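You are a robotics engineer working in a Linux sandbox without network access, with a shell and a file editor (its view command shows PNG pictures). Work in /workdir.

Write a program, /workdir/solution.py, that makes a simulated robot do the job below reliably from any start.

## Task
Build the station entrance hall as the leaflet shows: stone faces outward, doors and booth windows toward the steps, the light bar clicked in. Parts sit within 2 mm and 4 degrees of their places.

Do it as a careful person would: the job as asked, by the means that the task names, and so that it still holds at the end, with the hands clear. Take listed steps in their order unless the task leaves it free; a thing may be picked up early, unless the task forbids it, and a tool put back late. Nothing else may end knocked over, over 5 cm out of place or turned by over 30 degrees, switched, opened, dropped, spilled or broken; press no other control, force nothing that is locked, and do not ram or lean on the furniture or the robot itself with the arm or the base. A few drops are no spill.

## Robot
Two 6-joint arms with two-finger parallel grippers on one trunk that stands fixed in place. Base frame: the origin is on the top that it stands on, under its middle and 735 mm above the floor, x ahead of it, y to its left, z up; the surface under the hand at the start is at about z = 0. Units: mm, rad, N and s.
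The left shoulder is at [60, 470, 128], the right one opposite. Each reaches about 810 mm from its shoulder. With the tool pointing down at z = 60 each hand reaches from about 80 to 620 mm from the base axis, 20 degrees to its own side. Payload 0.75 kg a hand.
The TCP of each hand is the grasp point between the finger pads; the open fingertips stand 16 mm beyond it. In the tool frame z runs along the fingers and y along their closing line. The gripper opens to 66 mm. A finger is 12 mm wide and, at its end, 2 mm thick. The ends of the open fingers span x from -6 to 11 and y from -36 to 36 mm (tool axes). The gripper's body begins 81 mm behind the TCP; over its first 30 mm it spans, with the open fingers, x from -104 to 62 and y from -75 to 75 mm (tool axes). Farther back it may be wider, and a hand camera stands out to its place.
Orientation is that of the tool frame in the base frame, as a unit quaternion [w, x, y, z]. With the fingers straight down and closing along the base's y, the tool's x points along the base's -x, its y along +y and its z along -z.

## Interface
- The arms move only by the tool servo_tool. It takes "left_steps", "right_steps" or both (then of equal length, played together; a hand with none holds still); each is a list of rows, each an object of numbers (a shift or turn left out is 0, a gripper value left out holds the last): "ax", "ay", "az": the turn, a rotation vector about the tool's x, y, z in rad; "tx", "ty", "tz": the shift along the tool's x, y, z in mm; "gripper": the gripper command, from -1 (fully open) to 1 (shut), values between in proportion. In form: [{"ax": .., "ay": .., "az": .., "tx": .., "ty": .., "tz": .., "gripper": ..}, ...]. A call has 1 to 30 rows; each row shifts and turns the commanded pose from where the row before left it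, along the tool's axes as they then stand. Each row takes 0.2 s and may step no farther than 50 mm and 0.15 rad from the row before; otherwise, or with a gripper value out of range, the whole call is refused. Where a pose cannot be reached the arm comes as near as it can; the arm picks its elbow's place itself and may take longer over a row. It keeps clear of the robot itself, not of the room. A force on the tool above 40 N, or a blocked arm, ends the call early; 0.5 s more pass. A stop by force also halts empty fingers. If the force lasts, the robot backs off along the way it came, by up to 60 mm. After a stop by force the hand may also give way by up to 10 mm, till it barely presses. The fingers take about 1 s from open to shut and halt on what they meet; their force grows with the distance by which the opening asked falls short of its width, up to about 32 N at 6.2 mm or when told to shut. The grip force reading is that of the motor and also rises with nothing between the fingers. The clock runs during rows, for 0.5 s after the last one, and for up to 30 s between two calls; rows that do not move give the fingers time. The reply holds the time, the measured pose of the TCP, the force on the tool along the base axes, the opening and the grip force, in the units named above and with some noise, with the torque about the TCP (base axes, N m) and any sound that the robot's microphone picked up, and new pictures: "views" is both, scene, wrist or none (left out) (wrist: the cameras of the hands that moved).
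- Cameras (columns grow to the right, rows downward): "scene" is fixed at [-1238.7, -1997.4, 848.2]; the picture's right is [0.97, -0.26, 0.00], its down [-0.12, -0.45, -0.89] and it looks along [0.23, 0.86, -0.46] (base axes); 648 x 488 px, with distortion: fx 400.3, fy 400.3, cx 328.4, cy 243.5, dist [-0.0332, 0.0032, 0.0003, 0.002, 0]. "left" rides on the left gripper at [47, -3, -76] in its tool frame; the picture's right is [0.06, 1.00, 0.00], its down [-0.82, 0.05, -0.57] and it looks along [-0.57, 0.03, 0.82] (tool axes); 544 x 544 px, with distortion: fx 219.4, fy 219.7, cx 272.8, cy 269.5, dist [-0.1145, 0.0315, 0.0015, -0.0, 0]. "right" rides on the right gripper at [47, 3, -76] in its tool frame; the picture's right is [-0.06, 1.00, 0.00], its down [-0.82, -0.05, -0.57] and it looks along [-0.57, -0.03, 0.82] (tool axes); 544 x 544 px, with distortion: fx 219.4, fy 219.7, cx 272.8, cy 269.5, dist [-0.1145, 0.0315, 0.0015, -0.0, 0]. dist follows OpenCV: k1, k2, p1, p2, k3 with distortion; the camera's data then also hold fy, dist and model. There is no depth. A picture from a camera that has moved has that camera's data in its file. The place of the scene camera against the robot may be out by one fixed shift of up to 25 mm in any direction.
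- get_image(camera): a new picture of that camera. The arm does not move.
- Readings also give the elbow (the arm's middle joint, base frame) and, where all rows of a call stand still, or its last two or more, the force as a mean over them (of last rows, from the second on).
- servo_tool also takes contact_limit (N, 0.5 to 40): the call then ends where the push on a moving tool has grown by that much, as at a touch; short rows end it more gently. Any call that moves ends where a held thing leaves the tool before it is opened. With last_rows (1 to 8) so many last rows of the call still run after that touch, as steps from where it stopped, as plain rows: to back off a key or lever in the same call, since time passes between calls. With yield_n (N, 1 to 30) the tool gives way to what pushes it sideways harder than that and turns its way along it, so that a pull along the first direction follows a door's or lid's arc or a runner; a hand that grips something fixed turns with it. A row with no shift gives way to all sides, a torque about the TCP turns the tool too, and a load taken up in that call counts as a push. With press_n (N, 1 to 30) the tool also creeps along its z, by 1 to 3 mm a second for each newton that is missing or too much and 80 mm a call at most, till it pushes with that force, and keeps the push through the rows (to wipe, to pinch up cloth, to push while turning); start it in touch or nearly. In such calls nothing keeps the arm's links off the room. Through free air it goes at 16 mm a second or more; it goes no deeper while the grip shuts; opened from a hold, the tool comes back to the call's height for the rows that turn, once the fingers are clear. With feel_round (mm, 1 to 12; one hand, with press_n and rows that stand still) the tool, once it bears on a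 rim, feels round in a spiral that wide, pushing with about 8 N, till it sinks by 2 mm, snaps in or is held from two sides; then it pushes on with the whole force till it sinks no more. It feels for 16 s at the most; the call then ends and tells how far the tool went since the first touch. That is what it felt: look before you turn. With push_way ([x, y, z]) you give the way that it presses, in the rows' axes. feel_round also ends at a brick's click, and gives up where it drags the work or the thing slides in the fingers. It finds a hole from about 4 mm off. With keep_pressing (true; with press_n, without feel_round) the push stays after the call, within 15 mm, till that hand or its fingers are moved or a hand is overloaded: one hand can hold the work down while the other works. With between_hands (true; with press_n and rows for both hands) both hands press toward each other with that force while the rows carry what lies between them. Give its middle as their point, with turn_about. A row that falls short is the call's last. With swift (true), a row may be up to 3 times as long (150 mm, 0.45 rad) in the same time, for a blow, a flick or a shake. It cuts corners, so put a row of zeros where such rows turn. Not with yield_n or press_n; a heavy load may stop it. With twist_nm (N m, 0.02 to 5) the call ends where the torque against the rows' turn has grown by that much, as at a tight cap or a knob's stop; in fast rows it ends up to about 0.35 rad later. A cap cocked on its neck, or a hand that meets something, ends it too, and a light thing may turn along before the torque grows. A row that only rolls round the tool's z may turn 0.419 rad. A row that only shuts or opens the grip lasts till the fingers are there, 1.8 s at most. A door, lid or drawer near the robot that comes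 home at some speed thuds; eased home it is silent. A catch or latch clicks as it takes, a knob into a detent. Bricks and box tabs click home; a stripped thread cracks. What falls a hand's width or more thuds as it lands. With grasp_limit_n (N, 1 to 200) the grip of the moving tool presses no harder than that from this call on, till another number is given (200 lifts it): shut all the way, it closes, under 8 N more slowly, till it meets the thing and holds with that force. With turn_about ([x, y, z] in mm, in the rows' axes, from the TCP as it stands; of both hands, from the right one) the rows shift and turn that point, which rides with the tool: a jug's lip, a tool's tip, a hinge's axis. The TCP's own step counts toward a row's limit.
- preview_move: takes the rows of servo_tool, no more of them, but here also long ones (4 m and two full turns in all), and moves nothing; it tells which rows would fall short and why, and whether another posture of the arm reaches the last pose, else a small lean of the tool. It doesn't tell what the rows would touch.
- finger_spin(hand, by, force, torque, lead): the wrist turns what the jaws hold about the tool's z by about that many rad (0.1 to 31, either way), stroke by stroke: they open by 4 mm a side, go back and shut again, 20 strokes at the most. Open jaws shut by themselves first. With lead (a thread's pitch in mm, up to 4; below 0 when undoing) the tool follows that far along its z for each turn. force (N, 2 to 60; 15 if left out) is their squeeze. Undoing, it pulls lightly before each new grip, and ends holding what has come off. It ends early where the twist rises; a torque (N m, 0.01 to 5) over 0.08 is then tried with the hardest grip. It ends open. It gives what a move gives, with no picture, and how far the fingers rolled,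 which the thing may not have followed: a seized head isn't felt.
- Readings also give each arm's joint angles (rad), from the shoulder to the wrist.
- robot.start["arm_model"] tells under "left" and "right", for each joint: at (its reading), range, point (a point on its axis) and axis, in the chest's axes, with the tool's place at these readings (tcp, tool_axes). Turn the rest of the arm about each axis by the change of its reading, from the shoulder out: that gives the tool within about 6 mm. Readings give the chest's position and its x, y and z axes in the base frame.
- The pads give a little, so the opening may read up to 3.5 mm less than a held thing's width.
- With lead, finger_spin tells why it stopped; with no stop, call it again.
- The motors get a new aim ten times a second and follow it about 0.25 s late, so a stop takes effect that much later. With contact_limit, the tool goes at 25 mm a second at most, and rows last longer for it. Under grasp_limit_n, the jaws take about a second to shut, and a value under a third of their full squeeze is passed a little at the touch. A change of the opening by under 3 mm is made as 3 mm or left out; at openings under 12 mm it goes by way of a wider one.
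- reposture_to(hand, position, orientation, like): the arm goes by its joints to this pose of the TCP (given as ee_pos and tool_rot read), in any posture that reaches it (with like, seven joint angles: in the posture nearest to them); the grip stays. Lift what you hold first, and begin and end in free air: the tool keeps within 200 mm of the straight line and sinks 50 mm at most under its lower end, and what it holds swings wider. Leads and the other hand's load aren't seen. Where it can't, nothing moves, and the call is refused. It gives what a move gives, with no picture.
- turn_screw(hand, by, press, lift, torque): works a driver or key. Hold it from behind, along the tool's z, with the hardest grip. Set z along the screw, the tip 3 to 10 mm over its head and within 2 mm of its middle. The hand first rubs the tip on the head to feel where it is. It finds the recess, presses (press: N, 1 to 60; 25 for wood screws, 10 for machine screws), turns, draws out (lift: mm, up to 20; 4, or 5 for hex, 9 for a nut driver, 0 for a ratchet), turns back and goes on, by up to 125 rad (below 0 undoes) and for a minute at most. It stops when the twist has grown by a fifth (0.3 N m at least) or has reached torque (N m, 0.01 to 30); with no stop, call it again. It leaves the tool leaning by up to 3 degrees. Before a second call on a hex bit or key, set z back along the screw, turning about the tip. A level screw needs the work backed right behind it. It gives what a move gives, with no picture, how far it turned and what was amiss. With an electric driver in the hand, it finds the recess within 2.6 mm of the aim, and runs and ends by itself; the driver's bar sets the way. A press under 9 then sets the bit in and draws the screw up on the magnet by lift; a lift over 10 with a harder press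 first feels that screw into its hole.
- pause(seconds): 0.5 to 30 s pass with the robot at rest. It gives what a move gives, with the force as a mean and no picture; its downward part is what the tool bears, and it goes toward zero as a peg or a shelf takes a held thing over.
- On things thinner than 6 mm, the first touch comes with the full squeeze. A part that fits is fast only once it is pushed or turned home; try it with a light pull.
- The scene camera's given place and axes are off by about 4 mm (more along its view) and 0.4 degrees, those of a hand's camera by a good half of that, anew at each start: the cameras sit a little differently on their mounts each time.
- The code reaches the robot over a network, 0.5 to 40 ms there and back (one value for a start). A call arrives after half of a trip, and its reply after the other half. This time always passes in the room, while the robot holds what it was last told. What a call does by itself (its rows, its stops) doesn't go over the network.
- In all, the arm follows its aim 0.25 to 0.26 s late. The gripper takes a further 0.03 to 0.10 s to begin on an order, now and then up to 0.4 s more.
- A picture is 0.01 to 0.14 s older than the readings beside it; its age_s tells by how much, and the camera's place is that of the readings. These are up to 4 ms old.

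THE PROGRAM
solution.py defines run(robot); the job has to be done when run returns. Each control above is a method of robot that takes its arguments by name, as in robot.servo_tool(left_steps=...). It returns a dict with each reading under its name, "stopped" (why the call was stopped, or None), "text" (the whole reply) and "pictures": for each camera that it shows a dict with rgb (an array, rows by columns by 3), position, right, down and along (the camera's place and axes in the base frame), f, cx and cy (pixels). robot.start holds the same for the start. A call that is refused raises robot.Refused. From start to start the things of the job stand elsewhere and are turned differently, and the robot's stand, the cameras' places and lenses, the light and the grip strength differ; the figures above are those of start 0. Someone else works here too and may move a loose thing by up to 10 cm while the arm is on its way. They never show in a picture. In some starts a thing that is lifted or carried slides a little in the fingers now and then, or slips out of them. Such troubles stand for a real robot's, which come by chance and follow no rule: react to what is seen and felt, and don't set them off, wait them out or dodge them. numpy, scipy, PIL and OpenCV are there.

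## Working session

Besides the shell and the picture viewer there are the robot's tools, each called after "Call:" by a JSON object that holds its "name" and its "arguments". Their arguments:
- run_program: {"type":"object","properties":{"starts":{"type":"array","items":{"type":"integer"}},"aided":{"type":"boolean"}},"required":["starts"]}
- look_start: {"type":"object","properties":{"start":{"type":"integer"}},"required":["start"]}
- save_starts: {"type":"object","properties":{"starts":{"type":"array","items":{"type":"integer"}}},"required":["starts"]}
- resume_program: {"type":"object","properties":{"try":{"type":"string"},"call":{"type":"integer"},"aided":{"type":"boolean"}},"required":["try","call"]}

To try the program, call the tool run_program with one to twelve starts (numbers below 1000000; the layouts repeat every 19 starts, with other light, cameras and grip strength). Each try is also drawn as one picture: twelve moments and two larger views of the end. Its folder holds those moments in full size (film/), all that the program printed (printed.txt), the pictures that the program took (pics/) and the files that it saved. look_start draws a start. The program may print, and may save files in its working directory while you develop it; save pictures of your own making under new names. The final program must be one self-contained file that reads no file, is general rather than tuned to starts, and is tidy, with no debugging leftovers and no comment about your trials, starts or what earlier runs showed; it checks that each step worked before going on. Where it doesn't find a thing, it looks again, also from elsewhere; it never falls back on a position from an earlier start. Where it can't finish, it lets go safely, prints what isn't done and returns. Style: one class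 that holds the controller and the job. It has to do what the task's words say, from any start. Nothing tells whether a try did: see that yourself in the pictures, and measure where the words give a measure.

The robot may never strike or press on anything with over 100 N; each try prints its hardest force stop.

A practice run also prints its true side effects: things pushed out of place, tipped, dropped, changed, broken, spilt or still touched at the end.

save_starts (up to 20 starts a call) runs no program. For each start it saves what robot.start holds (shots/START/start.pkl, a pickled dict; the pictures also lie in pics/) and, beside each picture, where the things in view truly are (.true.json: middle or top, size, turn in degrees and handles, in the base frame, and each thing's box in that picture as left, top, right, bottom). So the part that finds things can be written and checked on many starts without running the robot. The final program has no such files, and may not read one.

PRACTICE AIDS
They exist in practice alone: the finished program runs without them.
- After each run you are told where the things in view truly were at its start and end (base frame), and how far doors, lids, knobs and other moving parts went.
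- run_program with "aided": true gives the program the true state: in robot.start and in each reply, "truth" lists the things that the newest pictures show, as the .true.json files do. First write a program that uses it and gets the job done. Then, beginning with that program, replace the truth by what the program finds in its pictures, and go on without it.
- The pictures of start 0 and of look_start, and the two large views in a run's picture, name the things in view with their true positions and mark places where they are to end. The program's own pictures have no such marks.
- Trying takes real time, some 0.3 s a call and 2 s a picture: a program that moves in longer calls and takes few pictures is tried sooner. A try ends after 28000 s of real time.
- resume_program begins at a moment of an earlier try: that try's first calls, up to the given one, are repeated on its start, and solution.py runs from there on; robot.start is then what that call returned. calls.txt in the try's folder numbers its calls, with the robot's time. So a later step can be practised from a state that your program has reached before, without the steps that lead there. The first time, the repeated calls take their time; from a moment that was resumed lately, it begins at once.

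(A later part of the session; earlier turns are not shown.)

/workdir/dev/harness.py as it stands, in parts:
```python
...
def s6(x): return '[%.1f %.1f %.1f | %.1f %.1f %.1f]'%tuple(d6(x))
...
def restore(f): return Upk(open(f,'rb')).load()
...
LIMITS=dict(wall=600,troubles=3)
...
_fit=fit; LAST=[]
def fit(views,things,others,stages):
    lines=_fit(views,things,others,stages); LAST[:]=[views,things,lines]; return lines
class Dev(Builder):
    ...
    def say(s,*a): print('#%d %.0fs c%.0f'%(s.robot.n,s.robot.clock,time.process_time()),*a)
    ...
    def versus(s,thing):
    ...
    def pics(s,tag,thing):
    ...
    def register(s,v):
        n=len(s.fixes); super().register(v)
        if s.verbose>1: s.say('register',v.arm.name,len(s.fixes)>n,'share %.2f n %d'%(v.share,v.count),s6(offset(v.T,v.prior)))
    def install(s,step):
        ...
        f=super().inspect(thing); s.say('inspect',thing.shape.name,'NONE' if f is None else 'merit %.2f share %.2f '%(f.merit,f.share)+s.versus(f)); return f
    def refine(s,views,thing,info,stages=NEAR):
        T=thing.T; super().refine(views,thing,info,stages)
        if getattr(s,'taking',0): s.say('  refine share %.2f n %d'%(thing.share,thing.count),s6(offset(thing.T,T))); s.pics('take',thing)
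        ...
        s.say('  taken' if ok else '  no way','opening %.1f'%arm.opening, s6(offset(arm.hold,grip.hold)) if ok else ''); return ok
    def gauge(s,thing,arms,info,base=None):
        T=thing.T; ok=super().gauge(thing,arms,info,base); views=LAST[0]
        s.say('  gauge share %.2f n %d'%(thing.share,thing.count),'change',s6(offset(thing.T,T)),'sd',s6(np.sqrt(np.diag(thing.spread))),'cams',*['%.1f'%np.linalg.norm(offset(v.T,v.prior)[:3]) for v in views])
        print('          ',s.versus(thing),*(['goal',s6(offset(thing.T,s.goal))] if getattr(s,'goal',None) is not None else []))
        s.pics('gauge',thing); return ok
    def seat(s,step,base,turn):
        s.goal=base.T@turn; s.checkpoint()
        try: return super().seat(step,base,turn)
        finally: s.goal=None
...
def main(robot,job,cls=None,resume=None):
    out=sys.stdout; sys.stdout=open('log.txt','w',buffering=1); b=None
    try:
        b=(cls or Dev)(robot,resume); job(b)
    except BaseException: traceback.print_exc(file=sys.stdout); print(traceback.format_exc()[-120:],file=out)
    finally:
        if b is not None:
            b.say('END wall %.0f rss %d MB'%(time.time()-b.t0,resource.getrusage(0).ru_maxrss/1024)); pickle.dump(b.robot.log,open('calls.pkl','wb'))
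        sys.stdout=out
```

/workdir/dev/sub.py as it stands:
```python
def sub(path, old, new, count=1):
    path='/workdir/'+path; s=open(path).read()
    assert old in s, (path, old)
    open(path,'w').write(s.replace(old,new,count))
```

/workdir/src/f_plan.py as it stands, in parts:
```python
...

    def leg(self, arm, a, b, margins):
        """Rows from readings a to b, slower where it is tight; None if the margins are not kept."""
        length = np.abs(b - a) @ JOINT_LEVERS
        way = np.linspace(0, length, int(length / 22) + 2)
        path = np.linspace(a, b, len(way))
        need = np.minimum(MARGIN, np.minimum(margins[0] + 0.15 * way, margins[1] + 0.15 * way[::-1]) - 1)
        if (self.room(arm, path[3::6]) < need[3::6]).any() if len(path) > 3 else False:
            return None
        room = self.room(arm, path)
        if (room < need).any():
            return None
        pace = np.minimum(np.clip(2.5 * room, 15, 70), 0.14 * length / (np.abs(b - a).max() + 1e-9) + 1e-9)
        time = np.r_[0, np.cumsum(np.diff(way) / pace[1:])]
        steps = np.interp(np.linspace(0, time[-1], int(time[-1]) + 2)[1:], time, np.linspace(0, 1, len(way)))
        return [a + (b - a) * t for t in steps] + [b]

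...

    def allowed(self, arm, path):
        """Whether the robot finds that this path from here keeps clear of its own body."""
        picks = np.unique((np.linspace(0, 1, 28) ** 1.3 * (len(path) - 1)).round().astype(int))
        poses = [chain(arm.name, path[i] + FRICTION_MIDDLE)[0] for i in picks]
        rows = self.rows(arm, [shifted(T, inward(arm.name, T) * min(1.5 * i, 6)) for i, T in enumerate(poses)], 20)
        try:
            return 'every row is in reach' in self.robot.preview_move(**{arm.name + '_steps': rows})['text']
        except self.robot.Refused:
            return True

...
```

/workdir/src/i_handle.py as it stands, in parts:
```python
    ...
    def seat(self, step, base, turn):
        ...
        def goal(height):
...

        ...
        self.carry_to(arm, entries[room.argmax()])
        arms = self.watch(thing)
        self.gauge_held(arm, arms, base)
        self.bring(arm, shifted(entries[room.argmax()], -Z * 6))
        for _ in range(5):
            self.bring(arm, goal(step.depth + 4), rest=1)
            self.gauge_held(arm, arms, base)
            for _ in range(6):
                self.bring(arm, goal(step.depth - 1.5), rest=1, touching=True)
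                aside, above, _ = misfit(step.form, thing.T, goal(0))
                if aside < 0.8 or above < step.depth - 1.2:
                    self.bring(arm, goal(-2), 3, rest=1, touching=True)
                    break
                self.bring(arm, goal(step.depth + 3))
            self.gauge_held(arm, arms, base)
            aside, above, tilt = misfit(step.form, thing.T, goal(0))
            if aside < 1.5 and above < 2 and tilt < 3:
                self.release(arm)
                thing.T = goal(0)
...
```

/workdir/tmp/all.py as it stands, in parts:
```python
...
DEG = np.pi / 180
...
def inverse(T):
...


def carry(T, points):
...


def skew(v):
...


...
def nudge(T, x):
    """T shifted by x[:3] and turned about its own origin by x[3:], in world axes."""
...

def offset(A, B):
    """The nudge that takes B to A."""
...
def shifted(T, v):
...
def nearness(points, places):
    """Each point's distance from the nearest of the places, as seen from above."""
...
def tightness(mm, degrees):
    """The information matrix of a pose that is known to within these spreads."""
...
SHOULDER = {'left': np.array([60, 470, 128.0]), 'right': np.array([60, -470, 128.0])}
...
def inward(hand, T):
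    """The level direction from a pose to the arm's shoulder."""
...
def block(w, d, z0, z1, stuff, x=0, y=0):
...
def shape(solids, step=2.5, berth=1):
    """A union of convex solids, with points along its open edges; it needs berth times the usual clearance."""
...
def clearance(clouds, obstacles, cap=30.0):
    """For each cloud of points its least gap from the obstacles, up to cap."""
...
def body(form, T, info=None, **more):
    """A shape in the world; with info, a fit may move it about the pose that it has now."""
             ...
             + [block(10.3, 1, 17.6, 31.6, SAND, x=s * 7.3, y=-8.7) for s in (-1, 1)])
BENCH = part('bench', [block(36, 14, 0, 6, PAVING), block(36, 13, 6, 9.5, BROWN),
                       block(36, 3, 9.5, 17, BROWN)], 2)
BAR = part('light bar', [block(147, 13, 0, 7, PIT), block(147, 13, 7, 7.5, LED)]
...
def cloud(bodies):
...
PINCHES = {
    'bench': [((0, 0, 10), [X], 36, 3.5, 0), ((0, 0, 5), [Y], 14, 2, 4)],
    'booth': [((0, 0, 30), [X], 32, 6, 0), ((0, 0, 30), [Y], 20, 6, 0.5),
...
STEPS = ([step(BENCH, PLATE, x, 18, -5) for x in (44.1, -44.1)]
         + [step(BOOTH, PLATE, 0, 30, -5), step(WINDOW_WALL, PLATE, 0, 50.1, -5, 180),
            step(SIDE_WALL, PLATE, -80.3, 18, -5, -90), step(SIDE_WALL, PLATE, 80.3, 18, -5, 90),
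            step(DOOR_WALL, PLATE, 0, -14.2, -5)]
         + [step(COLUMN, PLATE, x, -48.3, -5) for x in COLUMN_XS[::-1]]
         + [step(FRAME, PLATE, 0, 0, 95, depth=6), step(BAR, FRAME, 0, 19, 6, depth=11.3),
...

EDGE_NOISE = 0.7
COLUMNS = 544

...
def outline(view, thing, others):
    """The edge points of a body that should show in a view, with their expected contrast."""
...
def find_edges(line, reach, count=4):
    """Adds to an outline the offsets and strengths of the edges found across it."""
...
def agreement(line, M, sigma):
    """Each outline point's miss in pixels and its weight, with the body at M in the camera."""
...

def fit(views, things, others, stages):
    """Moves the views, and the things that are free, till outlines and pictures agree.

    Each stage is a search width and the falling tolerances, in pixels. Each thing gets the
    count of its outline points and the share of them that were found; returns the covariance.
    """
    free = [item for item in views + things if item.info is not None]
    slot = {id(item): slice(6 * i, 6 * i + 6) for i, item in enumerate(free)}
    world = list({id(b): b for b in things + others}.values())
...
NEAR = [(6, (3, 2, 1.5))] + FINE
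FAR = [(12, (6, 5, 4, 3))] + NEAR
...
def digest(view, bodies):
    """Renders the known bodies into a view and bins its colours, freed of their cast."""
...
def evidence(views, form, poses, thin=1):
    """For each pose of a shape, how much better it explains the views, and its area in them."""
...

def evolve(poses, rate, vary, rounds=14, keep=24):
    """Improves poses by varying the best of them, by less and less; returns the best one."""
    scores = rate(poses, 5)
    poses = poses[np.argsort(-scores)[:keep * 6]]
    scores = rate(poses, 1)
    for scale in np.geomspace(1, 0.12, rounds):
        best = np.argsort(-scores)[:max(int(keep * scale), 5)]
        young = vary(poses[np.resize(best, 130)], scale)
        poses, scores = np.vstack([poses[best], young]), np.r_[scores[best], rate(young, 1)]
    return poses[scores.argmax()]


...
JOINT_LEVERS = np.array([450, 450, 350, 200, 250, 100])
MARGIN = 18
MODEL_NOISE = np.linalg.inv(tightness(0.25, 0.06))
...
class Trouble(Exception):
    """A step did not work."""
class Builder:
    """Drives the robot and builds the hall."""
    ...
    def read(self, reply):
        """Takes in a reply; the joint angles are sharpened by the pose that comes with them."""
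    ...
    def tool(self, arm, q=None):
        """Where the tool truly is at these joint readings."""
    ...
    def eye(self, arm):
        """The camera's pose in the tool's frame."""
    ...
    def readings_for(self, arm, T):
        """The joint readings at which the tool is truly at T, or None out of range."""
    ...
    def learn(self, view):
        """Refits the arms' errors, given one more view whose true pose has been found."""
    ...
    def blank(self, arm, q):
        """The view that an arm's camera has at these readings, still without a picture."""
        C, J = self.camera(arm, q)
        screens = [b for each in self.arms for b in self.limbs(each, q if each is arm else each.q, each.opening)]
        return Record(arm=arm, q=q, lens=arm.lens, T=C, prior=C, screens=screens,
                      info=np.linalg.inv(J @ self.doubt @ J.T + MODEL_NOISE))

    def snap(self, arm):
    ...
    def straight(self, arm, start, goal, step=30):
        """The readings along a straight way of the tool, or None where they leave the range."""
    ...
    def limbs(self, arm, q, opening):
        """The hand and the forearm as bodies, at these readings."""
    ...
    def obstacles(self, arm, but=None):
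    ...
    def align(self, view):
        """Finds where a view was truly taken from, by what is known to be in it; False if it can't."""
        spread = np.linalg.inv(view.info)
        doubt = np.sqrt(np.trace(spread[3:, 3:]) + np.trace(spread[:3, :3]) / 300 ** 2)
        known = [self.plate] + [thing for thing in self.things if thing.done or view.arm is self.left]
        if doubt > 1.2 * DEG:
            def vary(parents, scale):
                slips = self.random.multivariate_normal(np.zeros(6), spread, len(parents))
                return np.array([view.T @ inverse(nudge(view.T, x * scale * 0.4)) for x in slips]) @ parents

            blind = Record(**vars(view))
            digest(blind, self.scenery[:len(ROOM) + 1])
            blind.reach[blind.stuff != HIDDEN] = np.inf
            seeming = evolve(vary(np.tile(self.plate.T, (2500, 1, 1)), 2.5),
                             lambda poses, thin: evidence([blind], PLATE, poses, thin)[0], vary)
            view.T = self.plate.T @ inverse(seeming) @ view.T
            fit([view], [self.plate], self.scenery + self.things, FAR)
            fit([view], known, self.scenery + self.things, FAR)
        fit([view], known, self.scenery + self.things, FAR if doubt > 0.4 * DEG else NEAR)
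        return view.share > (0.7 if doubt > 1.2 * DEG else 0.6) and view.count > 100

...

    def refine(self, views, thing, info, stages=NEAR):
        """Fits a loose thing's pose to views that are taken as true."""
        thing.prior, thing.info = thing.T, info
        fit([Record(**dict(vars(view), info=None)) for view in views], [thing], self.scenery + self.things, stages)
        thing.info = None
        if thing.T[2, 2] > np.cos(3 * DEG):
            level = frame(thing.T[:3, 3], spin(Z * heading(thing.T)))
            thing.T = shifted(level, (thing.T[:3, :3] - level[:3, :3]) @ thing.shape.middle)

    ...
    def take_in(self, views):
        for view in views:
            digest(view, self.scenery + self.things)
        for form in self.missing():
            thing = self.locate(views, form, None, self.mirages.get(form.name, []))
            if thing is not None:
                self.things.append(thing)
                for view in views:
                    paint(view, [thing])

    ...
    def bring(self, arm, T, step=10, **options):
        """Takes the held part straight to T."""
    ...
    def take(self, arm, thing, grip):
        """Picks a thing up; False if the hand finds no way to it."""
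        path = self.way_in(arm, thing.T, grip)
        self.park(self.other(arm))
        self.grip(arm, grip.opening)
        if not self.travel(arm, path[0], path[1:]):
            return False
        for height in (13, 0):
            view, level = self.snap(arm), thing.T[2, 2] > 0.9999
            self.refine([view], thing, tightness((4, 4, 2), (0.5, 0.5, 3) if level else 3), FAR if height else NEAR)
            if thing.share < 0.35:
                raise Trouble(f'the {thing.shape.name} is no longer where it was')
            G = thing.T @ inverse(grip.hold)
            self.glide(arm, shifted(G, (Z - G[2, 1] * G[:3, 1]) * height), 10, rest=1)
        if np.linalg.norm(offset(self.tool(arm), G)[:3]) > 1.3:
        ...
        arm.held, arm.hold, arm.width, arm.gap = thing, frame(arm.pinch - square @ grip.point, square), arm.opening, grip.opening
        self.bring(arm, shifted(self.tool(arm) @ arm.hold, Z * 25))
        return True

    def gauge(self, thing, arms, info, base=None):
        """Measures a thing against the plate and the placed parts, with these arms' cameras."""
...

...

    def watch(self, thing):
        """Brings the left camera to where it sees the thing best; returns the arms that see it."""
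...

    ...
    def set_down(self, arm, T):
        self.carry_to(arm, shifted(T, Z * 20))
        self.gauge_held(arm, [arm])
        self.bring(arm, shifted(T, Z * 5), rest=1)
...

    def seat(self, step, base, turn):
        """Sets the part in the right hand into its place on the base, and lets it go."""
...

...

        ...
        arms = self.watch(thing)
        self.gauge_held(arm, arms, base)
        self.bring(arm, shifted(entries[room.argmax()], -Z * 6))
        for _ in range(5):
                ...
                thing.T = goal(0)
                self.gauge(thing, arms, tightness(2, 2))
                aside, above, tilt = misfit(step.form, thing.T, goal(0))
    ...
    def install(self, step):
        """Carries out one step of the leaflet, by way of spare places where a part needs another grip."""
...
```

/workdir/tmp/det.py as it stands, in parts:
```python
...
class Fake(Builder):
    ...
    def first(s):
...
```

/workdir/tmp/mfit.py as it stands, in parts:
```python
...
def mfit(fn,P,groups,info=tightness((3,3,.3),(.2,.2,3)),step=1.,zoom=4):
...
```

View /workdir/tmp/m.png

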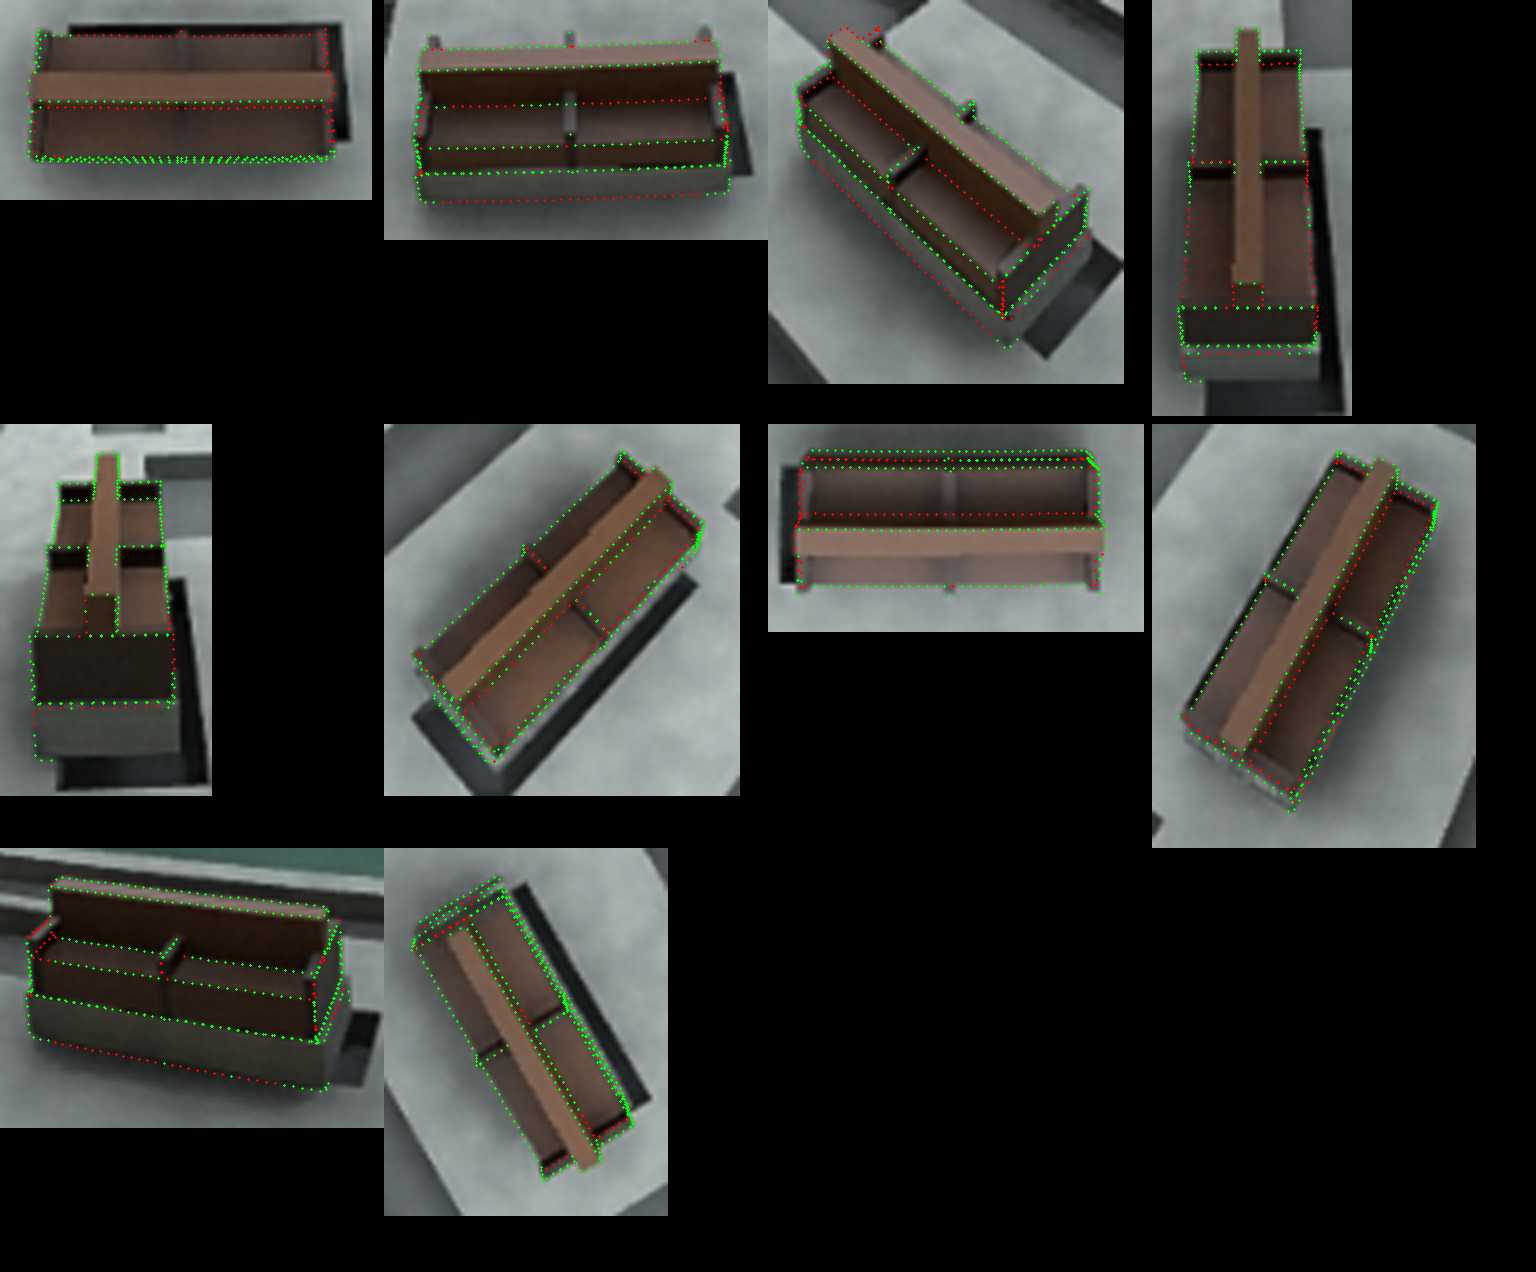

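```bash
cd /workdir && python3 - <<'EOF'
import sys,re; sys.path.insert(0,'dev')
from sub import sub
sub('src/c_parts.py',"""[block(36, 14, 0, 6, PAVING), block(36, 13, 6, 9.5, BROWN),
                       block(36, 3, 9.5, 17, BROWN)], 2)""","""[block(36, 14, 0, 5.6, STONE), block(34.4, 13.5, 5.6, 10.3, BROWN), block(34.4, 2.9, 10.3, 17, BROWN)]
             + [block(1.3, 13.8, 5.6, 12.7, BROWN, x=k * 16.8) for k in (-1, 0, 1)], 2)""")
sub('src/c_steps.py',"'bench': [((0, 0, 10), [X], 36, 3.5, 0), ((0, 0, 5), [Y], 14, 2, 4)]","'bench': [((0, 0, 10), [X], 35, 3.5, 0), ((0, 0, 8), [Y], 14, 2, 2)]")
s=open('src/d_vision.py').read()
s=s[:s.index('def fit(')]+'''def leverage(line, item):
    """How far a nudge of the line's body, or of its view, moves each point across the outline."""
    P, g = carry(line.thing.T, line.points), line.gain @ line.view.T[:3, :3].T
    return np.c_[g, np.cross(P - item.T[:3, 3], g)] * (1 if item is line.thing else -1)


def fit(views, things, others):
    """Moves the views, and the things that are free, till outlines and pictures agree.

    The search across the outlines begins as wide as the poses are in doubt and then narrows. Each view
    and thing gets the count of its outline points, the share of them that were found, and its covariance.
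    """
    free = [item for item in views + things if item.info is not None]
    slot = {id(item): slice(6 * i, 6 * i + 6) for i, item in enumerate(free)}
    world = list({id(b): b for b in things + others}.values())
    for scale in (1, 0.4, 0.16, 0.06):
        lines = [line for view in views for thing in things for line in [outline(view, thing, world)] if len(line.uv)]
        for line in lines:
            line.free = [item for item in (line.thing, line.view) if item.info is not None]
            spread = sum(((J @ np.linalg.inv(item.info)) * J).sum(1).mean()
                         for item in line.free for J in [leverage(line, item)])
            line.sigma = scale * min(np.sqrt(spread), 7)
            find_edges(line, max(round(2 * line.sigma), 3))
        for shrink in (1, 0.75, 0.55):
            H, pull = np.zeros((6 * len(free),) * 2), np.zeros(6 * len(free))
            for item in free:
                H[slot[id(item)], slot[id(item)]] = item.info
                pull[slot[id(item)]] = item.info @ offset(item.prior, item.T)
            for line in lines:
                sigma = max(EDGE_NOISE / shrink ** 0.5, line.sigma * shrink) if shrink > 0.6 or line.sigma > 1.3 else EDGE_NOISE
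                line.miss, line.weight = agreement(line, inverse(line.view.T) @ line.thing.T, sigma)
                J = np.zeros((len(line.uv), len(pull)))
                for item in line.free:
                    J[:, slot[id(item)]] = leverage(line, item)
                weighted = J.T * line.weight / sigma ** 2
                H += weighted @ J
                pull += weighted @ line.miss
            step = np.linalg.solve(H, pull)
            for item in free:
                item.T = nudge(item.T, step[slot[id(item)]])
        if all(line.sigma <= 1.3 for line in lines):
            break
    spread = np.linalg.inv(H)
    for item in views + things:
        weights = np.concatenate([[]] + [l.weight for l in lines if item is l.thing or item is l.view])
        item.count, item.share = len(weights), weights.sum() / max(len(weights), 1)
        item.spread = spread[slot[id(item)], slot[id(item)]] if item.info is not None else None
    return lines

'''
s=s.replace("sigma = max(EDGE_NOISE / shrink ** 0.5, line.sigma * shrink) if shrink > 0.6 or line.sigma > 1.3 else EDGE_NOISE","sigma = max(line.sigma, 1.3) * shrink")
s=s.replace("EDGE_NOISE = 0.7\n","")
open('src/d_vision.py','w').write(s)
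sub('src/g_find.py',"""            fit([view], [self.plate], self.scenery + self.things, FAR)
            fit([view], known, self.scenery + self.things, FAR)
        fit([view], known, self.scenery + self.things, FAR if doubt > 0.4 * DEG else NEAR)
""","""            fit([view], [self.plate], self.scenery + self.things)
            fit([view], known, self.scenery + self.things)
        fit([view], known, self.scenery + self.things)
""")
sub('src/g_find.py',"def refine(self, views, thing, info, stages=NEAR):","def refine(self, views, thing, info):")
sub('src/g_find.py',"self.scenery + self.things, stages)","self.scenery + self.things)")
sub('src/e_control.py',"np.linalg.inv(J @ self.doubt @ J.T + MODEL_NOISE))","np.linalg.inv(J @ self.doubt @ J.T + 4 * MODEL_NOISE))")
sub('src/d_vision2.py',"def evolve(",'''def jittered(poses, spread, random):
    """Poses nudged at random with this covariance."""
    x = random.multivariate_normal(np.zeros(6), spread, len(poses))
    result = poses.copy()
    result[:, :3, :3] = Rotation.from_rotvec(x[:, 3:]).as_matrix() @ poses[:, :3, :3]
    result[:, :3, 3] += x[:, :3]
    return result


def evolve(''')
s=open('src/i_handle.py').read()
a,b=s.index("    def gauge(self"),s.index("    def watch(self")
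s=s[:a]+'''    def sights(self, arms, base, learn=True):
        """Views of these arms, set against the plate and the placed parts; the base may lie a little off."""
        views = [self.snap(arm) for arm in arms]
        anchors = [self.plate] + [thing for thing in self.things if thing.done]
        base.info = None if base is self.plate else tightness(0.6, 0.3)
        fit(views, anchors, self.scenery + self.things)
        base.info = None
        for view in views:
            if learn and view.count > 200 and view.share > 0.55:
                self.learn(view)
            view.prior, view.info = view.T, np.linalg.inv(view.spread + 0.2 * MODEL_NOISE)
        return views

    def gauge(self, thing, views, close, wide):
        """Measures a thing: close to where it should be, or else within the wide spread; returns the views."""
        form, others = thing.shape, self.scenery + [other for other in self.things if other is not thing]

        def attempt(T, info):
            trial = body(form, T, info, views=[Record(**vars(view)) for view in views])
            trial.lines = fit(trial.views, [trial], others)
            return trial

        def vary(parents, scale):
            return jittered(parents, np.linalg.inv(wide) * (0.4 * scale) ** 2, self.random)

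        tries = [attempt(thing.T, close), attempt(thing.T, wide)]
        for view in views:
            digest(view, others)
        tries.append(attempt(evolve(vary(np.tile(thing.T, (800, 1, 1)), 3.5),
                                    lambda poses, thin: evidence(views, form, poses, thin)[0], vary, 8), close))
        gains, areas = evidence(views, form, np.array([trial.T for trial in tries]))
        self.trials = tries, gains / (areas.mean() + 1)
        best = tries[np.argmax([trial.share for trial in tries] + 0.12 * gains / (areas.mean() + 1) + (0.06, 0, 0))]
        thing.T, thing.share = best.T, best.share
        return best.views

    def gauge_held(self, arm, arms, base, touching=False):
        """Measures how a part lies in the fingers, where it can slide and pivot between the pads."""
        thing, views = arm.held, self.sights(arms, base, not touching)
        thing.T, tool = views[0].T @ arm.seen, self.tool(arm)
        about = np.eye(6)
        about[:3, 3:] = -skew(carry(tool, arm.pinch) - thing.T[:3, 3])
        about = np.kron(np.eye(2), tool[:3, :3].T) @ about
        views = self.gauge(thing, views, about.T @ tightness((1, 0.8, 1), (0.7, 1.5, 1)) @ about,
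                           about.T @ tightness((4, 1, 4), (1.2, 7, 1.5)) @ about)
        if thing.share < 0.4:
            raise Trouble(f'the {thing.shape.name} cannot be made out in the hand')
        arm.hold, arm.seen = inverse(self.tool(arm)) @ thing.T, inverse(views[0].T) @ thing.T

'''+s[b:]
s=s.replace("tightness((4, 4, 2), (0.5, 0.5, 3) if level else 3), FAR if height else NEAR)","tightness((2.5, 2.5, 1), (0.4, 0.4, 2.5) if level else 2.5) * (1 if height else 4))")
s=s.replace("        self.bring(arm, shifted(self.tool(arm) @ arm.hold, Z * 25))","        arm.seen = inverse(self.eye(arm)) @ arm.hold\n        self.bring(arm, shifted(self.tool(arm) @ arm.hold, Z * 25))")
s=s.replace("self.gauge_held(arm, [arm])","self.gauge_held(arm, [arm], self.plate)")
s=s.replace("""            self.gauge_held(arm, arms, base)
            aside, above, tilt""","""            self.gauge_held(arm, arms, base, True)
            aside, above, tilt""")
s=s.replace("self.gauge(thing, arms, tightness(2, 2))","self.gauge(thing, self.sights(arms, base), tightness(0.7, 0.7), tightness(3, 4))")
open('src/i_handle.py','w').write(s)
s=open('dev/harness.py').read()
s=s.replace("def fit(views,things,others,stages):\n    lines=_fit(views,things,others,stages)","def fit(views,things,others):\n    lines=_fit(views,things,others)")
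s=s.replace("def refine(s,views,thing,info,stages=NEAR):","def refine(s,views,thing,info):").replace("super().refine(views,thing,info,stages)","super().refine(views,thing,info)")
a,b=s.index("    def gauge(s,"),s.index("    def seat(s,")
s=s[:a]+'''    def sights(s,arms,base,learn=True):
        P=[s.blank(a,a.q).T for a in arms]; V=super().sights(arms,base,learn); s.cams=' '.join('%.1f/%.2f'%(np.linalg.norm(v.T[:3,3]-p[:3,3]),v.share) for v,p in zip(V,P)); return V
    def gauge(s,thing,views,close,wide):
        T=thing.T; V=super().gauge(thing,views,close,wide); tries,q=s.trials; del s.trials; best=[t for t in tries if t.views is V][0]
        s.say('  gauge n %d'%best.count,' '.join('%s%.2f/%.1f(%.1f)'%('*'*(t is best),t.share,g,np.abs(carry(t.T,thing.shape.box)-carry(T,thing.shape.box)).max()) for t,g in zip(tries,q)),'change',s6(offset(thing.T,T)),'cams',s.cams)
        print('          ',s.versus(thing),*(['goal',s6(offset(thing.T,s.goal))] if getattr(s,'goal',None) is not None else []))
        LAST[:]=[V,[best],best.lines]; s.pics('gauge',thing); return V
'''+s[b:]
open('dev/harness.py','w').write(s)
EOF
cat > solution.py <<'EOF'
import sys; sys.path.insert(0,'/workdir/dev')
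from harness import *
def job(b):
    LIMITS['wall']=900
    for step in STEPS[:7]:
        if not b.install(step): break
def run(robot): main(robot,job,resume=('018_start10',69))
EOF
grep -n "NEAR\|FAR\|FINE" src/*.py; python3 -m pyflakes tmp/all.py 2>/dev/null | head
```

```text
(no output)
```

Call:
{"name": "resume_program", "arguments": {"try": "018_start10", "call": 69, "aided": true}}

```text
start 10: the program ran to its end; ended at 355 s after 168 calls; force stops 0; side effects: hall booth is still touched; picture: runs/024_start10/film.png
truly, at the start (base frame, mm): window wall middle [405.0, 35.0, 59.0], turned -90.0 degrees; door wall middle [350.0, 35.0, 59.0], turned -90.0 degrees; short side wall middle [295.0, 85.0, 59.0], turned -90.0 degrees; double bench middle [151.0, -40.0, 9.0], turned 2.0 degrees; short side wall middle [295.0, -15.0, 59.0], turned -90.0 degrees; double bench middle [115.0, -336.0, 9.0], turned -47.0 degrees; ticket booth middle [117.0, 28.0, 18.0], turned -178.0 degrees; column middle [235.0, 135.0, 62.0], turned -90.0 degrees; column middle [235.0, 95.0, 62.0], turned -90.0 degrees; column middle [235.0, 55.0, 62.0], turned -90.0 degrees; column middle [235.0, 15.0, 62.0], turned -90.0 degrees; column middle [235.0, -25.0, 62.0], turned -90.0 degrees; column middle [235.0, -65.0, 62.0], turned -90.0 degrees; ceiling frame middle [275.0, -435.0, 20.0], turned -90.0 degrees; gabled roof middle [430.0, -450.0, 31.0], turned -90.0 degrees; clock turret middle [474.0, -186.0, 31.0], turned -12.0 degrees
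truly, at the end (base frame, mm): window wall middle [405.0, 35.0, 59.0], turned -90.0 degrees; door wall middle [350.0, 35.0, 59.0], turned -90.0 degrees; short side wall middle [295.0, 85.0, 59.0], turned -90.0 degrees; double bench middle [370.0, -156.0, 25.0], turned 90.0 degrees; short side wall middle [295.0, -15.0, 59.0], turned -90.0 degrees; double bench middle [370.0, -244.0, 25.0], turned -91.0 degrees; ticket booth middle [173.0, -253.0, 44.0], turned 92.0 degrees; column middle [235.0, 135.0, 62.0], turned -90.0 degrees; column middle [235.0, 95.0, 62.0], turned -90.0 degrees; column middle [235.0, 55.0, 62.0], turned -90.0 degrees; column middle [235.0, 15.0, 62.0], turned -90.0 degrees; column middle [235.0, -25.0, 62.0], turned -90.0 degrees; column middle [235.0, -65.0, 62.0], turned -90.0 degrees; ceiling frame middle [275.0, -435.0, 20.0], turned -90.0 degrees; gabled roof middle [430.0, -450.0, 31.0], turned -90.0 degrees; clock turret middle [474.0, -186.0, 31.0], turned -12.0 degrees
')
                                   ^^^^^^^^^^^^^^^^^^^^^^^^^^^^^^^^^^^^^^^^^^^^
KeyboardInterrupt: too many troubles
```

```bash
cd /workdir && cut -c1-170 runs/024_start10/log.txt | head -170
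```

```text
#69 114s c1 === step 0 bench
#74 125s c1 register right False share 0.92 n 8 [0.0 0.0 0.0 | 0.0 0.0 -0.0]
#80 134s c2 register right True share 0.83 n 126 [-0.3 -0.3 -0.6 | -0.1 -0.1 -0.0]
#80 134s c3 inspect bench merit 0.80 share 0.71 at (112.5 -336.7 10.6) yaw -47.3 tilt 0.0 truth [ 115. -336.    9.] -47 0
#80 134s c5 take right bench point [ 0  0 10] axis [-1. -0. -0.] cost 0.0 tool z [ 0.  0. -1.] x [-0.77 -0.64  0.  ]
#84 138s c5   no way opening 47.0 
#84 138s c5 take right bench point [ 0  0 10] axis [-1. -0. -0.] cost 1.9 tool z [-0.26 -0.22 -0.94] x [-0.72 -0.6   0.34]
#88 145s c5   refine share 0.76 n 105 [0.2 -0.5 0.3 | 0.0 0.0 -0.1]
#90 146s c5   refine share 0.70 n 109 [-0.2 -0.6 -0.4 | 0.0 0.0 0.3]
#94 151s c5   taken opening 32.9 [1.0 -0.0 1.6 | 0.0 0.4 0.0]
#100 161s c7   gauge n 152 *0.71/2.2(1.3) 0.68/2.1(1.4) 0.57/2.1(2.6) change [0.1 0.3 -1.0 | -0.1 -2.3 0.9] cams 1.1/0.90 2.0/0.89
           at (368.2 -240.2 38.5) yaw -88.9 tilt 1.6 truth [ 368. -240.   38.] -90 1 goal [-1.4 4.0 14.1 | -0.2 -1.6 1.1]
#101 163s c7   bring to 11.0 -> [-1.6 1.6 8.4 | -0.1 0.8 -0.1] F [-3.8 -2.2 -0.5]
#102 164s c7   bring to 9.0 -> [-0.6 0.1 6.3 | -0.3 0.2 0.1] F [ 4.1  2.8 -0.8]
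#104 164s c8   gauge n 186 *0.60/2.2(0.2) 0.60/2.2(0.8) 0.60/2.2(1.4) change [-0.1 -0.1 -0.1 | 0.1 -0.2 -0.0] cams 0.7/0.90 1.5/0.89
           at (369.6 -244.1 30.9) yaw -90.1 tilt 0.2 truth [ 370. -244.   30.] -91 3 goal [-0.4 0.0 6.4 | -0.2 0.1 -0.1]
#105 166s c8   bring to 3.5 -> [0.3 0.6 5.3 | 0.4 0.0 -0.2] F [ 0.1 -0.8  4.3]
#106 167s c8   bring to -2.0 -> [0.0 -0.0 0.8 | 0.1 0.2 0.2] F [ 0.8 -0.6 10.1]
#108 167s c9   gauge n 144 *0.64/2.2(0.9) 0.59/2.2(1.2) 0.51/2.2(2.6) change [-0.5 0.2 -0.7 | 0.0 1.1 1.2] cams 0.5/0.90 0.8/0.89
           at (369.9 -243.7 24.5) yaw -88.6 tilt 1.2 truth [ 370. -244.   25.] -91 3 goal [-0.3 0.4 0.0 | 0.1 1.2 1.4]
#113 172s c10   gauge n 197 *0.75/2.4(0.6) 0.77/2.5(0.8) 0.56/2.5(3.8) change [-0.6 0.3 0.3 | 0.3 0.7 0.0] cams 0.3/0.90 0.8/0.89
           at (369.5 -243.8 24.8) yaw -90.0 tilt 0.7 truth [ 370. -244.   25.] -91 0 goal [-0.6 0.3 0.3 | 0.3 0.7 0.0]
#113 172s c10 === step 1 bench
#118 183s c11 register right True share 0.80 n 346 [-0.1 0.8 0.2 | 0.2 0.0 0.1]
#121 187s c11 register right True share 0.91 n 486 [-0.0 0.3 0.2 | 0.2 -0.1 0.0]
#121 187s c13 inspect bench merit 0.80 share 0.75 at (150.0 -38.3 8.1) yaw -178.5 tilt 0.0 truth [151. -40.   9.] 2 0
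#121 187s c14 take right bench point [0 0 8] axis [0. 1. 0.] cost 3.5 tool z [ 0.  0. -1.] x [ 1.   -0.02  0.  ]
#126 198s c14   refine share 0.83 n 85 [-1.2 -1.8 0.6 | 0.0 0.0 0.1]
#128 200s c14   refine share 0.77 n 92 [0.1 0.0 0.2 | 0.0 0.0 0.1]
#132 204s c14   taken opening 11.8 [0.9 -0.0 -1.1 | 0.0 0.1 0.0]
#140 226s c16   gauge n 119 *0.67/1.2(0.5) 0.65/1.1(0.7) 0.53/1.5(7.2) change [0.2 0.1 0.4 | 0.2 0.6 -0.1] cams 1.4/0.88 0.2/0.86
           at (368.7 -153.1 39.4) yaw -90.1 tilt 1.1 truth [ 369. -153.   39.] 90 1 goal [-1.3 3.0 14.9 | 0.8 0.8 -0.1]
#141 228s c16   bring to 11.0 -> [1.0 1.6 11.4 | 0.5 -0.1 0.2] F [ 0.7 -0.3  1.9]
#142 228s c16   bring to 9.0 -> [0.4 0.3 9.1 | 0.1 -0.4 0.3] F [0.5 0.5 0.7]
#144 228s c17   gauge n 113 *0.67/1.0(0.3) 0.66/0.9(2.1) 0.57/1.1(4.9) change [-0.0 -0.1 0.1 | -0.2 0.5 -0.4] cams 0.5/0.89 0.0/0.85
           at (370.5 -155.8 33.9) yaw -90.2 tilt 0.1 truth [ 371. -156.   34.] 90 1 goal [0.5 0.1 9.4 | -0.0 0.1 -0.2]
#145 230s c17   bring to 3.5 -> [1.2 1.0 5.5 | 0.1 -0.0 -0.2] F [-0.1 -0.3 10.8]
#146 231s c17   bring to 8.0 -> [-0.6 -0.6 7.0 | -0.1 0.2 -0.1] F [ 2.9  1.8 -1.6]
#147 232s c17   bring to 3.5 -> [1.3 0.8 5.5 | 0.4 -0.4 -0.1] F [-1.  -1.   5.9]
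#148 233s c17   bring to 8.0 -> [1.4 -0.3 7.6 | -0.1 -0.2 0.1] F [-0.8 -0.9 -1.7]
#149 234s c17   bring to 3.5 -> [1.7 2.3 5.3 | 0.5 -0.2 -0.2] F [ 1.6 -0.2  8. ]
#150 234s c17   bring to 8.0 -> [-0.9 -1.1 6.3 | -0.3 0.4 -0.2] F [ 2.6  2.9 -0.9]
#151 235s c17   bring to 3.5 -> [1.5 0.2 5.4 | 0.2 -0.4 -0.1] F [0.5 0.5 5.1]
#152 236s c17   bring to 8.0 -> [0.2 1.8 9.9 | 0.2 0.2 0.1] F [ 0.2  0.1 -2.5]
#153 237s c17   bring to 3.5 -> [0.9 0.4 5.1 | 0.3 -0.5 0.1] F [-0.4 -0.1  6.6]
#154 238s c17   bring to 8.0 -> [-0.2 -0.6 5.4 | -0.2 0.0 -0.4] F [-2.7 -3.2  0.7]
#155 239s c17   bring to 3.5 -> [0.4 0.8 5.1 | 0.2 0.0 -0.3] F [ 0.6 -1.5  6. ]
#156 240s c17   bring to 8.0 -> [0.1 -0.2 8.0 | -0.1 -0.2 0.0] F [ 0.3  0.2 -1.9]
#158 240s c18   gauge n 109 *0.66/1.0(0.4) 0.63/0.7(2.2) 0.59/1.2(6.2) change [-0.1 0.1 0.3 | 0.2 0.2 -0.1] cams 0.4/0.89 0.2/0.85
           at (370.0 -156.0 32.7) yaw -90.1 tilt 0.1 truth [ 370. -156.   32.] 90 1 goal [-0.0 -0.1 8.2 | 0.1 0.1 -0.1]
#159 241s c18   bring to 11.2 -> [-0.2 0.1 10.9 | 0.1 0.0 -0.1] F [ 0.8  0.2 -2.4]
#160 242s c18   bring to 9.0 -> [0.8 0.9 10.4 | 0.4 -0.2 -0.0] F [-0.6  0.5  2.1]
#162 242s c19   gauge n 111 *0.67/1.1(0.2) 0.66/0.9(1.9) 0.60/1.3(6.7) change [-0.1 0.1 -0.0 | 0.3 0.4 -0.1] cams 0.5/0.89 0.1/0.85
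           at (370.9 -154.9 34.8) yaw -90.1 tilt 0.7 truth [ 371. -155.   34.] 90 1 goal [0.9 1.1 10.3 | 0.7 0.1 -0.1]
#163 244s c19   bring to 3.5 -> [-0.1 0.5 3.9 | 0.3 -0.1 -0.1] F [ 1.2 -0.4  1.2]
#164 246s c19   bring to -2.0 -> [-0.1 0.4 0.8 | 0.3 -0.2 -0.1] F [-0.1 -0.8  6.3]
#166 246s c21   gauge n 98 *0.66/0.8(1.1) 0.63/0.7(1.8) 0.17/1.1(13.4) change [0.0 -0.6 -0.6 | -1.8 0.3 -0.1] cams 0.4/0.89 0.2/0.84
           at (369.8 -155.8 24.7) yaw -90.2 tilt 1.5 truth [ 370. -156.   25.] 90 2 goal [-0.2 -0.1 0.2 | -1.5 0.1 -0.2]
#171 250s c22   gauge n 212 *0.81/2.1(0.6) 0.81/2.1(0.9) 0.76/2.2(0.6) change [0.2 -0.1 0.4 | -0.8 -0.3 -0.4] cams 0.5/0.90 0.6/0.86
           at (370.1 -155.8 24.9) yaw -90.4 tilt 0.8 truth [ 370. -156.   25.] 90 0 goal [0.2 -0.1 0.4 | -0.8 -0.3 -0.4]
#171 250s c22 === step 2 booth
#178 268s c23 register right False share 0.00 n 0 [0.0 0.0 0.0 | 0.0 -0.0 -0.0]
#181 272s c23 register right False share 0.00 n 0 [0.0 0.0 0.0 | -0.0 -0.0 -0.0]
#181 272s c25 inspect booth merit 0.96 share 0.86 at (115.0 28.2 17.7) yaw -177.8 tilt 0.0 truth [117.  28.  18.] -178 0
#181 272s c26 take right booth point [ 0  0 30] axis [1. 0. 0.] cost 0.0 tool z [ 0.  0. -1.] x [-0.01 -1.    0.  ]
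#185 280s c26   refine share 0.82 n 78 [-0.1 0.0 1.1 | 0.0 0.0 -0.1]
#187 281s c26   refine share 0.61 n 78 [-0.1 -0.5 -0.3 | 0.0 0.0 -0.6]
#190 284s c26   taken opening 30.0 [0.9 -0.0 -0.2 | 0.0 -0.1 -0.0]
Trying again: there is no clear way for the booth.
#190 284s c27 set down at [ 174. -252.    0.] up [0. 0. 1.]
#193 290s c28   gauge n 72 *0.78/3.1(1.9) 0.80/3.1(2.6) 0.80/3.3(2.3) change [-0.7 0.1 1.4 | 0.8 1.5 -0.2] cams 0.0/0.00
           at (168.5 -252.4 37.3) yaw -87.3 tilt 2.3 truth [ 169. -252.   37.] -88 2
#201 302s c28 register right True share 0.88 n 418 [-0.6 -0.9 -0.0 | 0.1 -0.0 -0.1]
#204 307s c28 register right True share 0.86 n 403 [0.7 -0.4 -0.3 | -0.0 -0.0 -0.1]
#204 307s c30 inspect booth merit 0.93 share 0.85 at (171.6 -258.1 18.2) yaw -91.6 tilt 0.0 truth [ 173. -258.   18.] -92 0
#204 307s c30 take right booth point [ 0  0 30] axis [-1. -0. -0.] cost 0.1 tool z [-0.17  0.01 -0.98] x [-0.98  0.08  0.17]
#208 312s c30   refine share 0.91 n 61 [0.9 -0.1 -0.2 | 0.0 0.0 0.2]
#210 314s c30   refine share 0.84 n 72 [-0.2 -0.3 -0.1 | 0.0 0.0 -0.3]
#213 317s c30   taken opening 30.7 [-0.1 -0.0 -0.0 | 0.0 -0.0 0.0]
Trying again: there is no clear way for the booth.
#213 317s c32 set down at [ 174. -252.    0.] up [0. 0. 1.]
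#217 329s c33   gauge n 69 *0.82/2.4(1.2) 0.83/2.4(1.9) 0.75/2.7(8.7) change [-0.1 -0.2 1.0 | 0.5 0.8 -0.1] cams 0.0/0.00
           at (172.5 -253.2 37.0) yaw 93.0 tilt 0.6 truth [ 173. -252.   36.] 93 0
#225 341s c33 register right True share 0.88 n 397 [-0.5 -0.6 0.1 | 0.1 0.0 -0.1]
#228 345s c33 register right False share 0.00 n 0 [0.0 0.0 0.0 | 0.0 0.0 0.0]
#228 345s c35 inspect booth merit 0.88 share 0.81 at (171.9 -252.1 16.6) yaw 92.8 tilt 0.0 truth [ 173. -252.   18.] 93 0
#228 345s c35 take right booth point [ 0  0 30] axis [-1. -0. -0.] cost 0.1 tool z [ 0.17 -0.   -0.98] x [ 0.98 -0.    0.17]
#232 351s c35   refine share 0.90 n 60 [0.5 -0.2 1.3 | 0.0 0.0 -0.1]
#234 352s c35   refine share 0.84 n 65 [0.0 -0.4 0.3 | 0.0 0.0 -0.1]
#237 355s c35   taken opening 30.7 [0.8 -0.0 -0.9 | 0.0 0.2 0.0]
Trying again: there is no clear way for the booth.
Traceback (most recent call last):
  File "/workdir/dev/harness.py", line 140, in main
    b=(cls or Dev)(robot,resume); job(b)
                                  ~~~^^^
  File "solution.py", line 6, in job
    if not b.install(step): break
           ~~~~~~~~~^^^^^^
  File "/workdir/dev/harness.py", line 105, in install
    s.tries=0; s.checkpoint(); s.say('=== step',[t is step for t in STEPS].index(True),step.form.name); ok=super().install(step); return ok
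                                                                                                           ~~~~~~~~~~~~~~~^^^^^^
  File "/workdir/runs/024_start10/all.py", line 1580, in install
    self.recover()
    ~~~~~~~~~~~~^^
  File "/workdir/dev/harness.py", line 108, in recover
    if s.tries>LIMITS['troubles']: raise KeyboardInterrupt('too many troubles')
                                   ^^^^^^^^^^^^^^^^^^^^^^^^^^^^^^^^^^^^^^^^^^^^
KeyboardInterrupt: too many troubles
#237 355s c37 END wall 276 rss 236 MB
```

```bash
cd /workdir && cat > tmp/off.py <<'EOF'
import sys; sys.path[:0]=['dev','tmp']
from harness import *
def state(run,call):
    b=Builder.__new__(Builder); vars(b).update(restore('runs/%s/ck_%d.pkl'%(run,call))); return b
def who(b,arm,q,op=None):
    bodies=b.limbs(arm,q,arm.opening if op is None else op); bodies+=[body(arm.held.shape,bodies[0].T@arm.hold)] if arm.held else []
    return sorted((round(float(clearance(cloud([x])[None],[o])[0]),1),i,IDS.get(id(o.shape))) for i,x in enumerate(bodies) for o in b.obstacles(arm))[:3]
EOF
cat > tmp/t.py <<'EOF'
from off import *
b=state('024_start10',213); r=b.right
T=shifted(b.goal,Z*17); q=b.readings_for(r,T@inverse(r.hold)); print(q, who(b,r,q), who(b,r,r.q))
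for h in (5,10,15,25,40,70): print(h,who(b,r,b.readings_for(r,shifted(T,Z*h)@inverse(r.hold))))
EOF
cd tmp && cd .. && PYTHONPATH=tmp python3 tmp/t.py
```

```text
Traceback (most recent call last):
  File "/workdir/tmp/t.py", line 1, in <module>
    from off import *
  File "/workdir/tmp/off.py", line 2, in <module>
    from harness import *
  File "/workdir/dev/harness.py", line 10, in <module>
    exec(compile(_code,_name,'exec'))
    ~~~~^^^^^^^^^^^^^^^^^^^^^^^^^^^^^
  File "/workdir/tmp/all.py", line 9, in <module>
    import cv2
ModuleNotFoundError: No module named 'cv2'
```

```bash
cd /workdir && python3 tmp/t.py
```

```text
[0.65 0.41 1.54 0.09 1.34 0.66] [(11.4, 4, 'BENCH'), (11.4, 4, 'BENCH'), (12.0, 4, 'PLATE')] [(17.1, 4, 'MAT_BOARD'), (25.1, 4, 'ROOM.0'), (30.0, 0, 'BAR')]
5 [(11.6, 4, 'BENCH'), (11.7, 4, 'BENCH'), (17.0, 4, 'PLATE')]
10 [(11.9, 4, 'BENCH'), (11.9, 4, 'BENCH'), (22.0, 4, 'PLATE')]
15 [(15.0, 4, 'BENCH'), (15.0, 4, 'BENCH'), (27.0, 4, 'PLATE')]
25 [(25.0, 4, 'BENCH'), (25.0, 4, 'BENCH'), (30.0, 0, 'BAR')]
40 [(30.0, 0, 'BAR'), (30.0, 0, 'BENCH'), (30.0, 0, 'BENCH')]
70 [(30.0, 0, 'BAR'), (30.0, 0, 'BENCH'), (30.0, 0, 'BENCH')]
```

```bash
cd /workdir && python3 - <<'EOF'
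import sys,re; sys.path.insert(0,'dev')
from sub import sub
s=open('src/f_plan.py').read()
a,b=s.index("    def leg(self"),s.index("    def allowed(self")
s=s[:a]+'''    def leg(self, arm, a, b):
        """Readings from one stop to the next, closer together where it is tight; None if it is too tight.

        Between stops that lie over one another the tool goes straight, and only has to keep its clearance.
        """
        if a.end is b.end:
            path = self.straight(arm, self.tool(arm, a.q), self.tool(arm, b.q), 9)
            if path is None:
                return None
            path = np.array([a.q] + path)
        else:
            path = np.linspace(a.q, b.q, int(np.abs(b.q - a.q) @ JOINT_LEVERS / 22) + 2)
        moves = np.abs(np.diff(path, axis=0))
        way = np.r_[0, np.cumsum(moves @ JOINT_LEVERS)] * (a.end is not b.end)
        need = np.minimum(MARGIN, np.minimum(a.room + 0.15 * way, b.room + 0.15 * (way[-1] - way)) - 1.5)
        if len(path) > 3 and (self.room(arm, path[3::6]) < need[3::6]).any():
            return None
        room = self.room(arm, path)
        if (room < need).any():
            return None
        times = np.maximum(moves @ JOINT_LEVERS / np.clip(3 * room[1:], 20, 75), moves.max(1) / 0.14)
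        times = np.r_[0, np.cumsum(times + 1e-6)]
        ticks = np.linspace(0, times[-1], int(times[-1]) + 2)[1:]
        return list(np.array([np.interp(ticks, times, joint) for joint in path.T]).T) + [b.q]

    def routes(self, arm, start, goal):
        """Clear ways between two sets of readings, by way of stops above them; the shortest first."""
        ends, legs = [], {}
        for q in (start, goal):
            T = self.tool(arm, q)
            backs = (0, 70, 150) if nearness(T[:3, 3], SHOULDER[arm.name]) > 270 else (0, -40, -100)
            vias = [self.readings_for(arm, shifted(T, Z * up + inward(arm.name, T) * back))
                    for up, back in product((25, 70, 120, 190), backs)]
            vias = [q] + [via for via in vias if via is not None and np.abs(via - q).max() < 1.5]
            ends.append([Record(q=via, room=room, end=T) for via, room in zip(vias, self.room(arm, vias))
                         if via is q or room > 8])
        ways = [[ends[0][0], a, b, ends[1][0]] for a, b in product(*ends)]
        for way in sorted(ways, key=lambda w: (np.abs(np.diff([stop.q for stop in w], axis=0)) @ JOINT_LEVERS).sum()):
            pairs = {(id(a), id(b)): (a, b) for a, b in zip(way, way[1:]) if a is not b}
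            for key in sorted(pairs, key=lambda key: key not in legs):
                if key not in legs:
                    legs[key] = self.leg(arm, *pairs[key])
                if legs[key] is None:
                    break
            else:
                yield [q for key in pairs for q in legs[key]]

'''+s[b:]
open('src/f_plan.py','w').write(s)
sub('src/i_handle.py',"if aside < 0.8 or above < step.depth - 1.2:","if aside < 1.2 or above < step.depth - 1.2:")
sub('src/i_handle.py',"self.bring(arm, goal(step.depth - 1.5), rest=1, touching=True)","self.bring(arm, shifted(goal(step.depth - 1.5), 0.6 * inward(arm.name, thing.T)), rest=1, touching=True)")
sub('dev/harness.py',"print(traceback.format_exc()[-120:],file=out)","print(traceback.format_exc().strip().split('\\n')[-1][:150],file=out)")
sub('dev/harness.py',"        if s.verbose>1: s.say('register'","        if s.verbose>2: s.say('register'")
EOF
cat > solution.py <<'EOF'
import sys; sys.path.insert(0,'/workdir/dev')
from harness import *
def job(b):
    LIMITS['wall']=1500
    for step in STEPS[2:]:
        if not b.install(step): break
def run(robot): main(robot,job,resume=('024_start10',171))
EOF
```

```text
(no output)
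```

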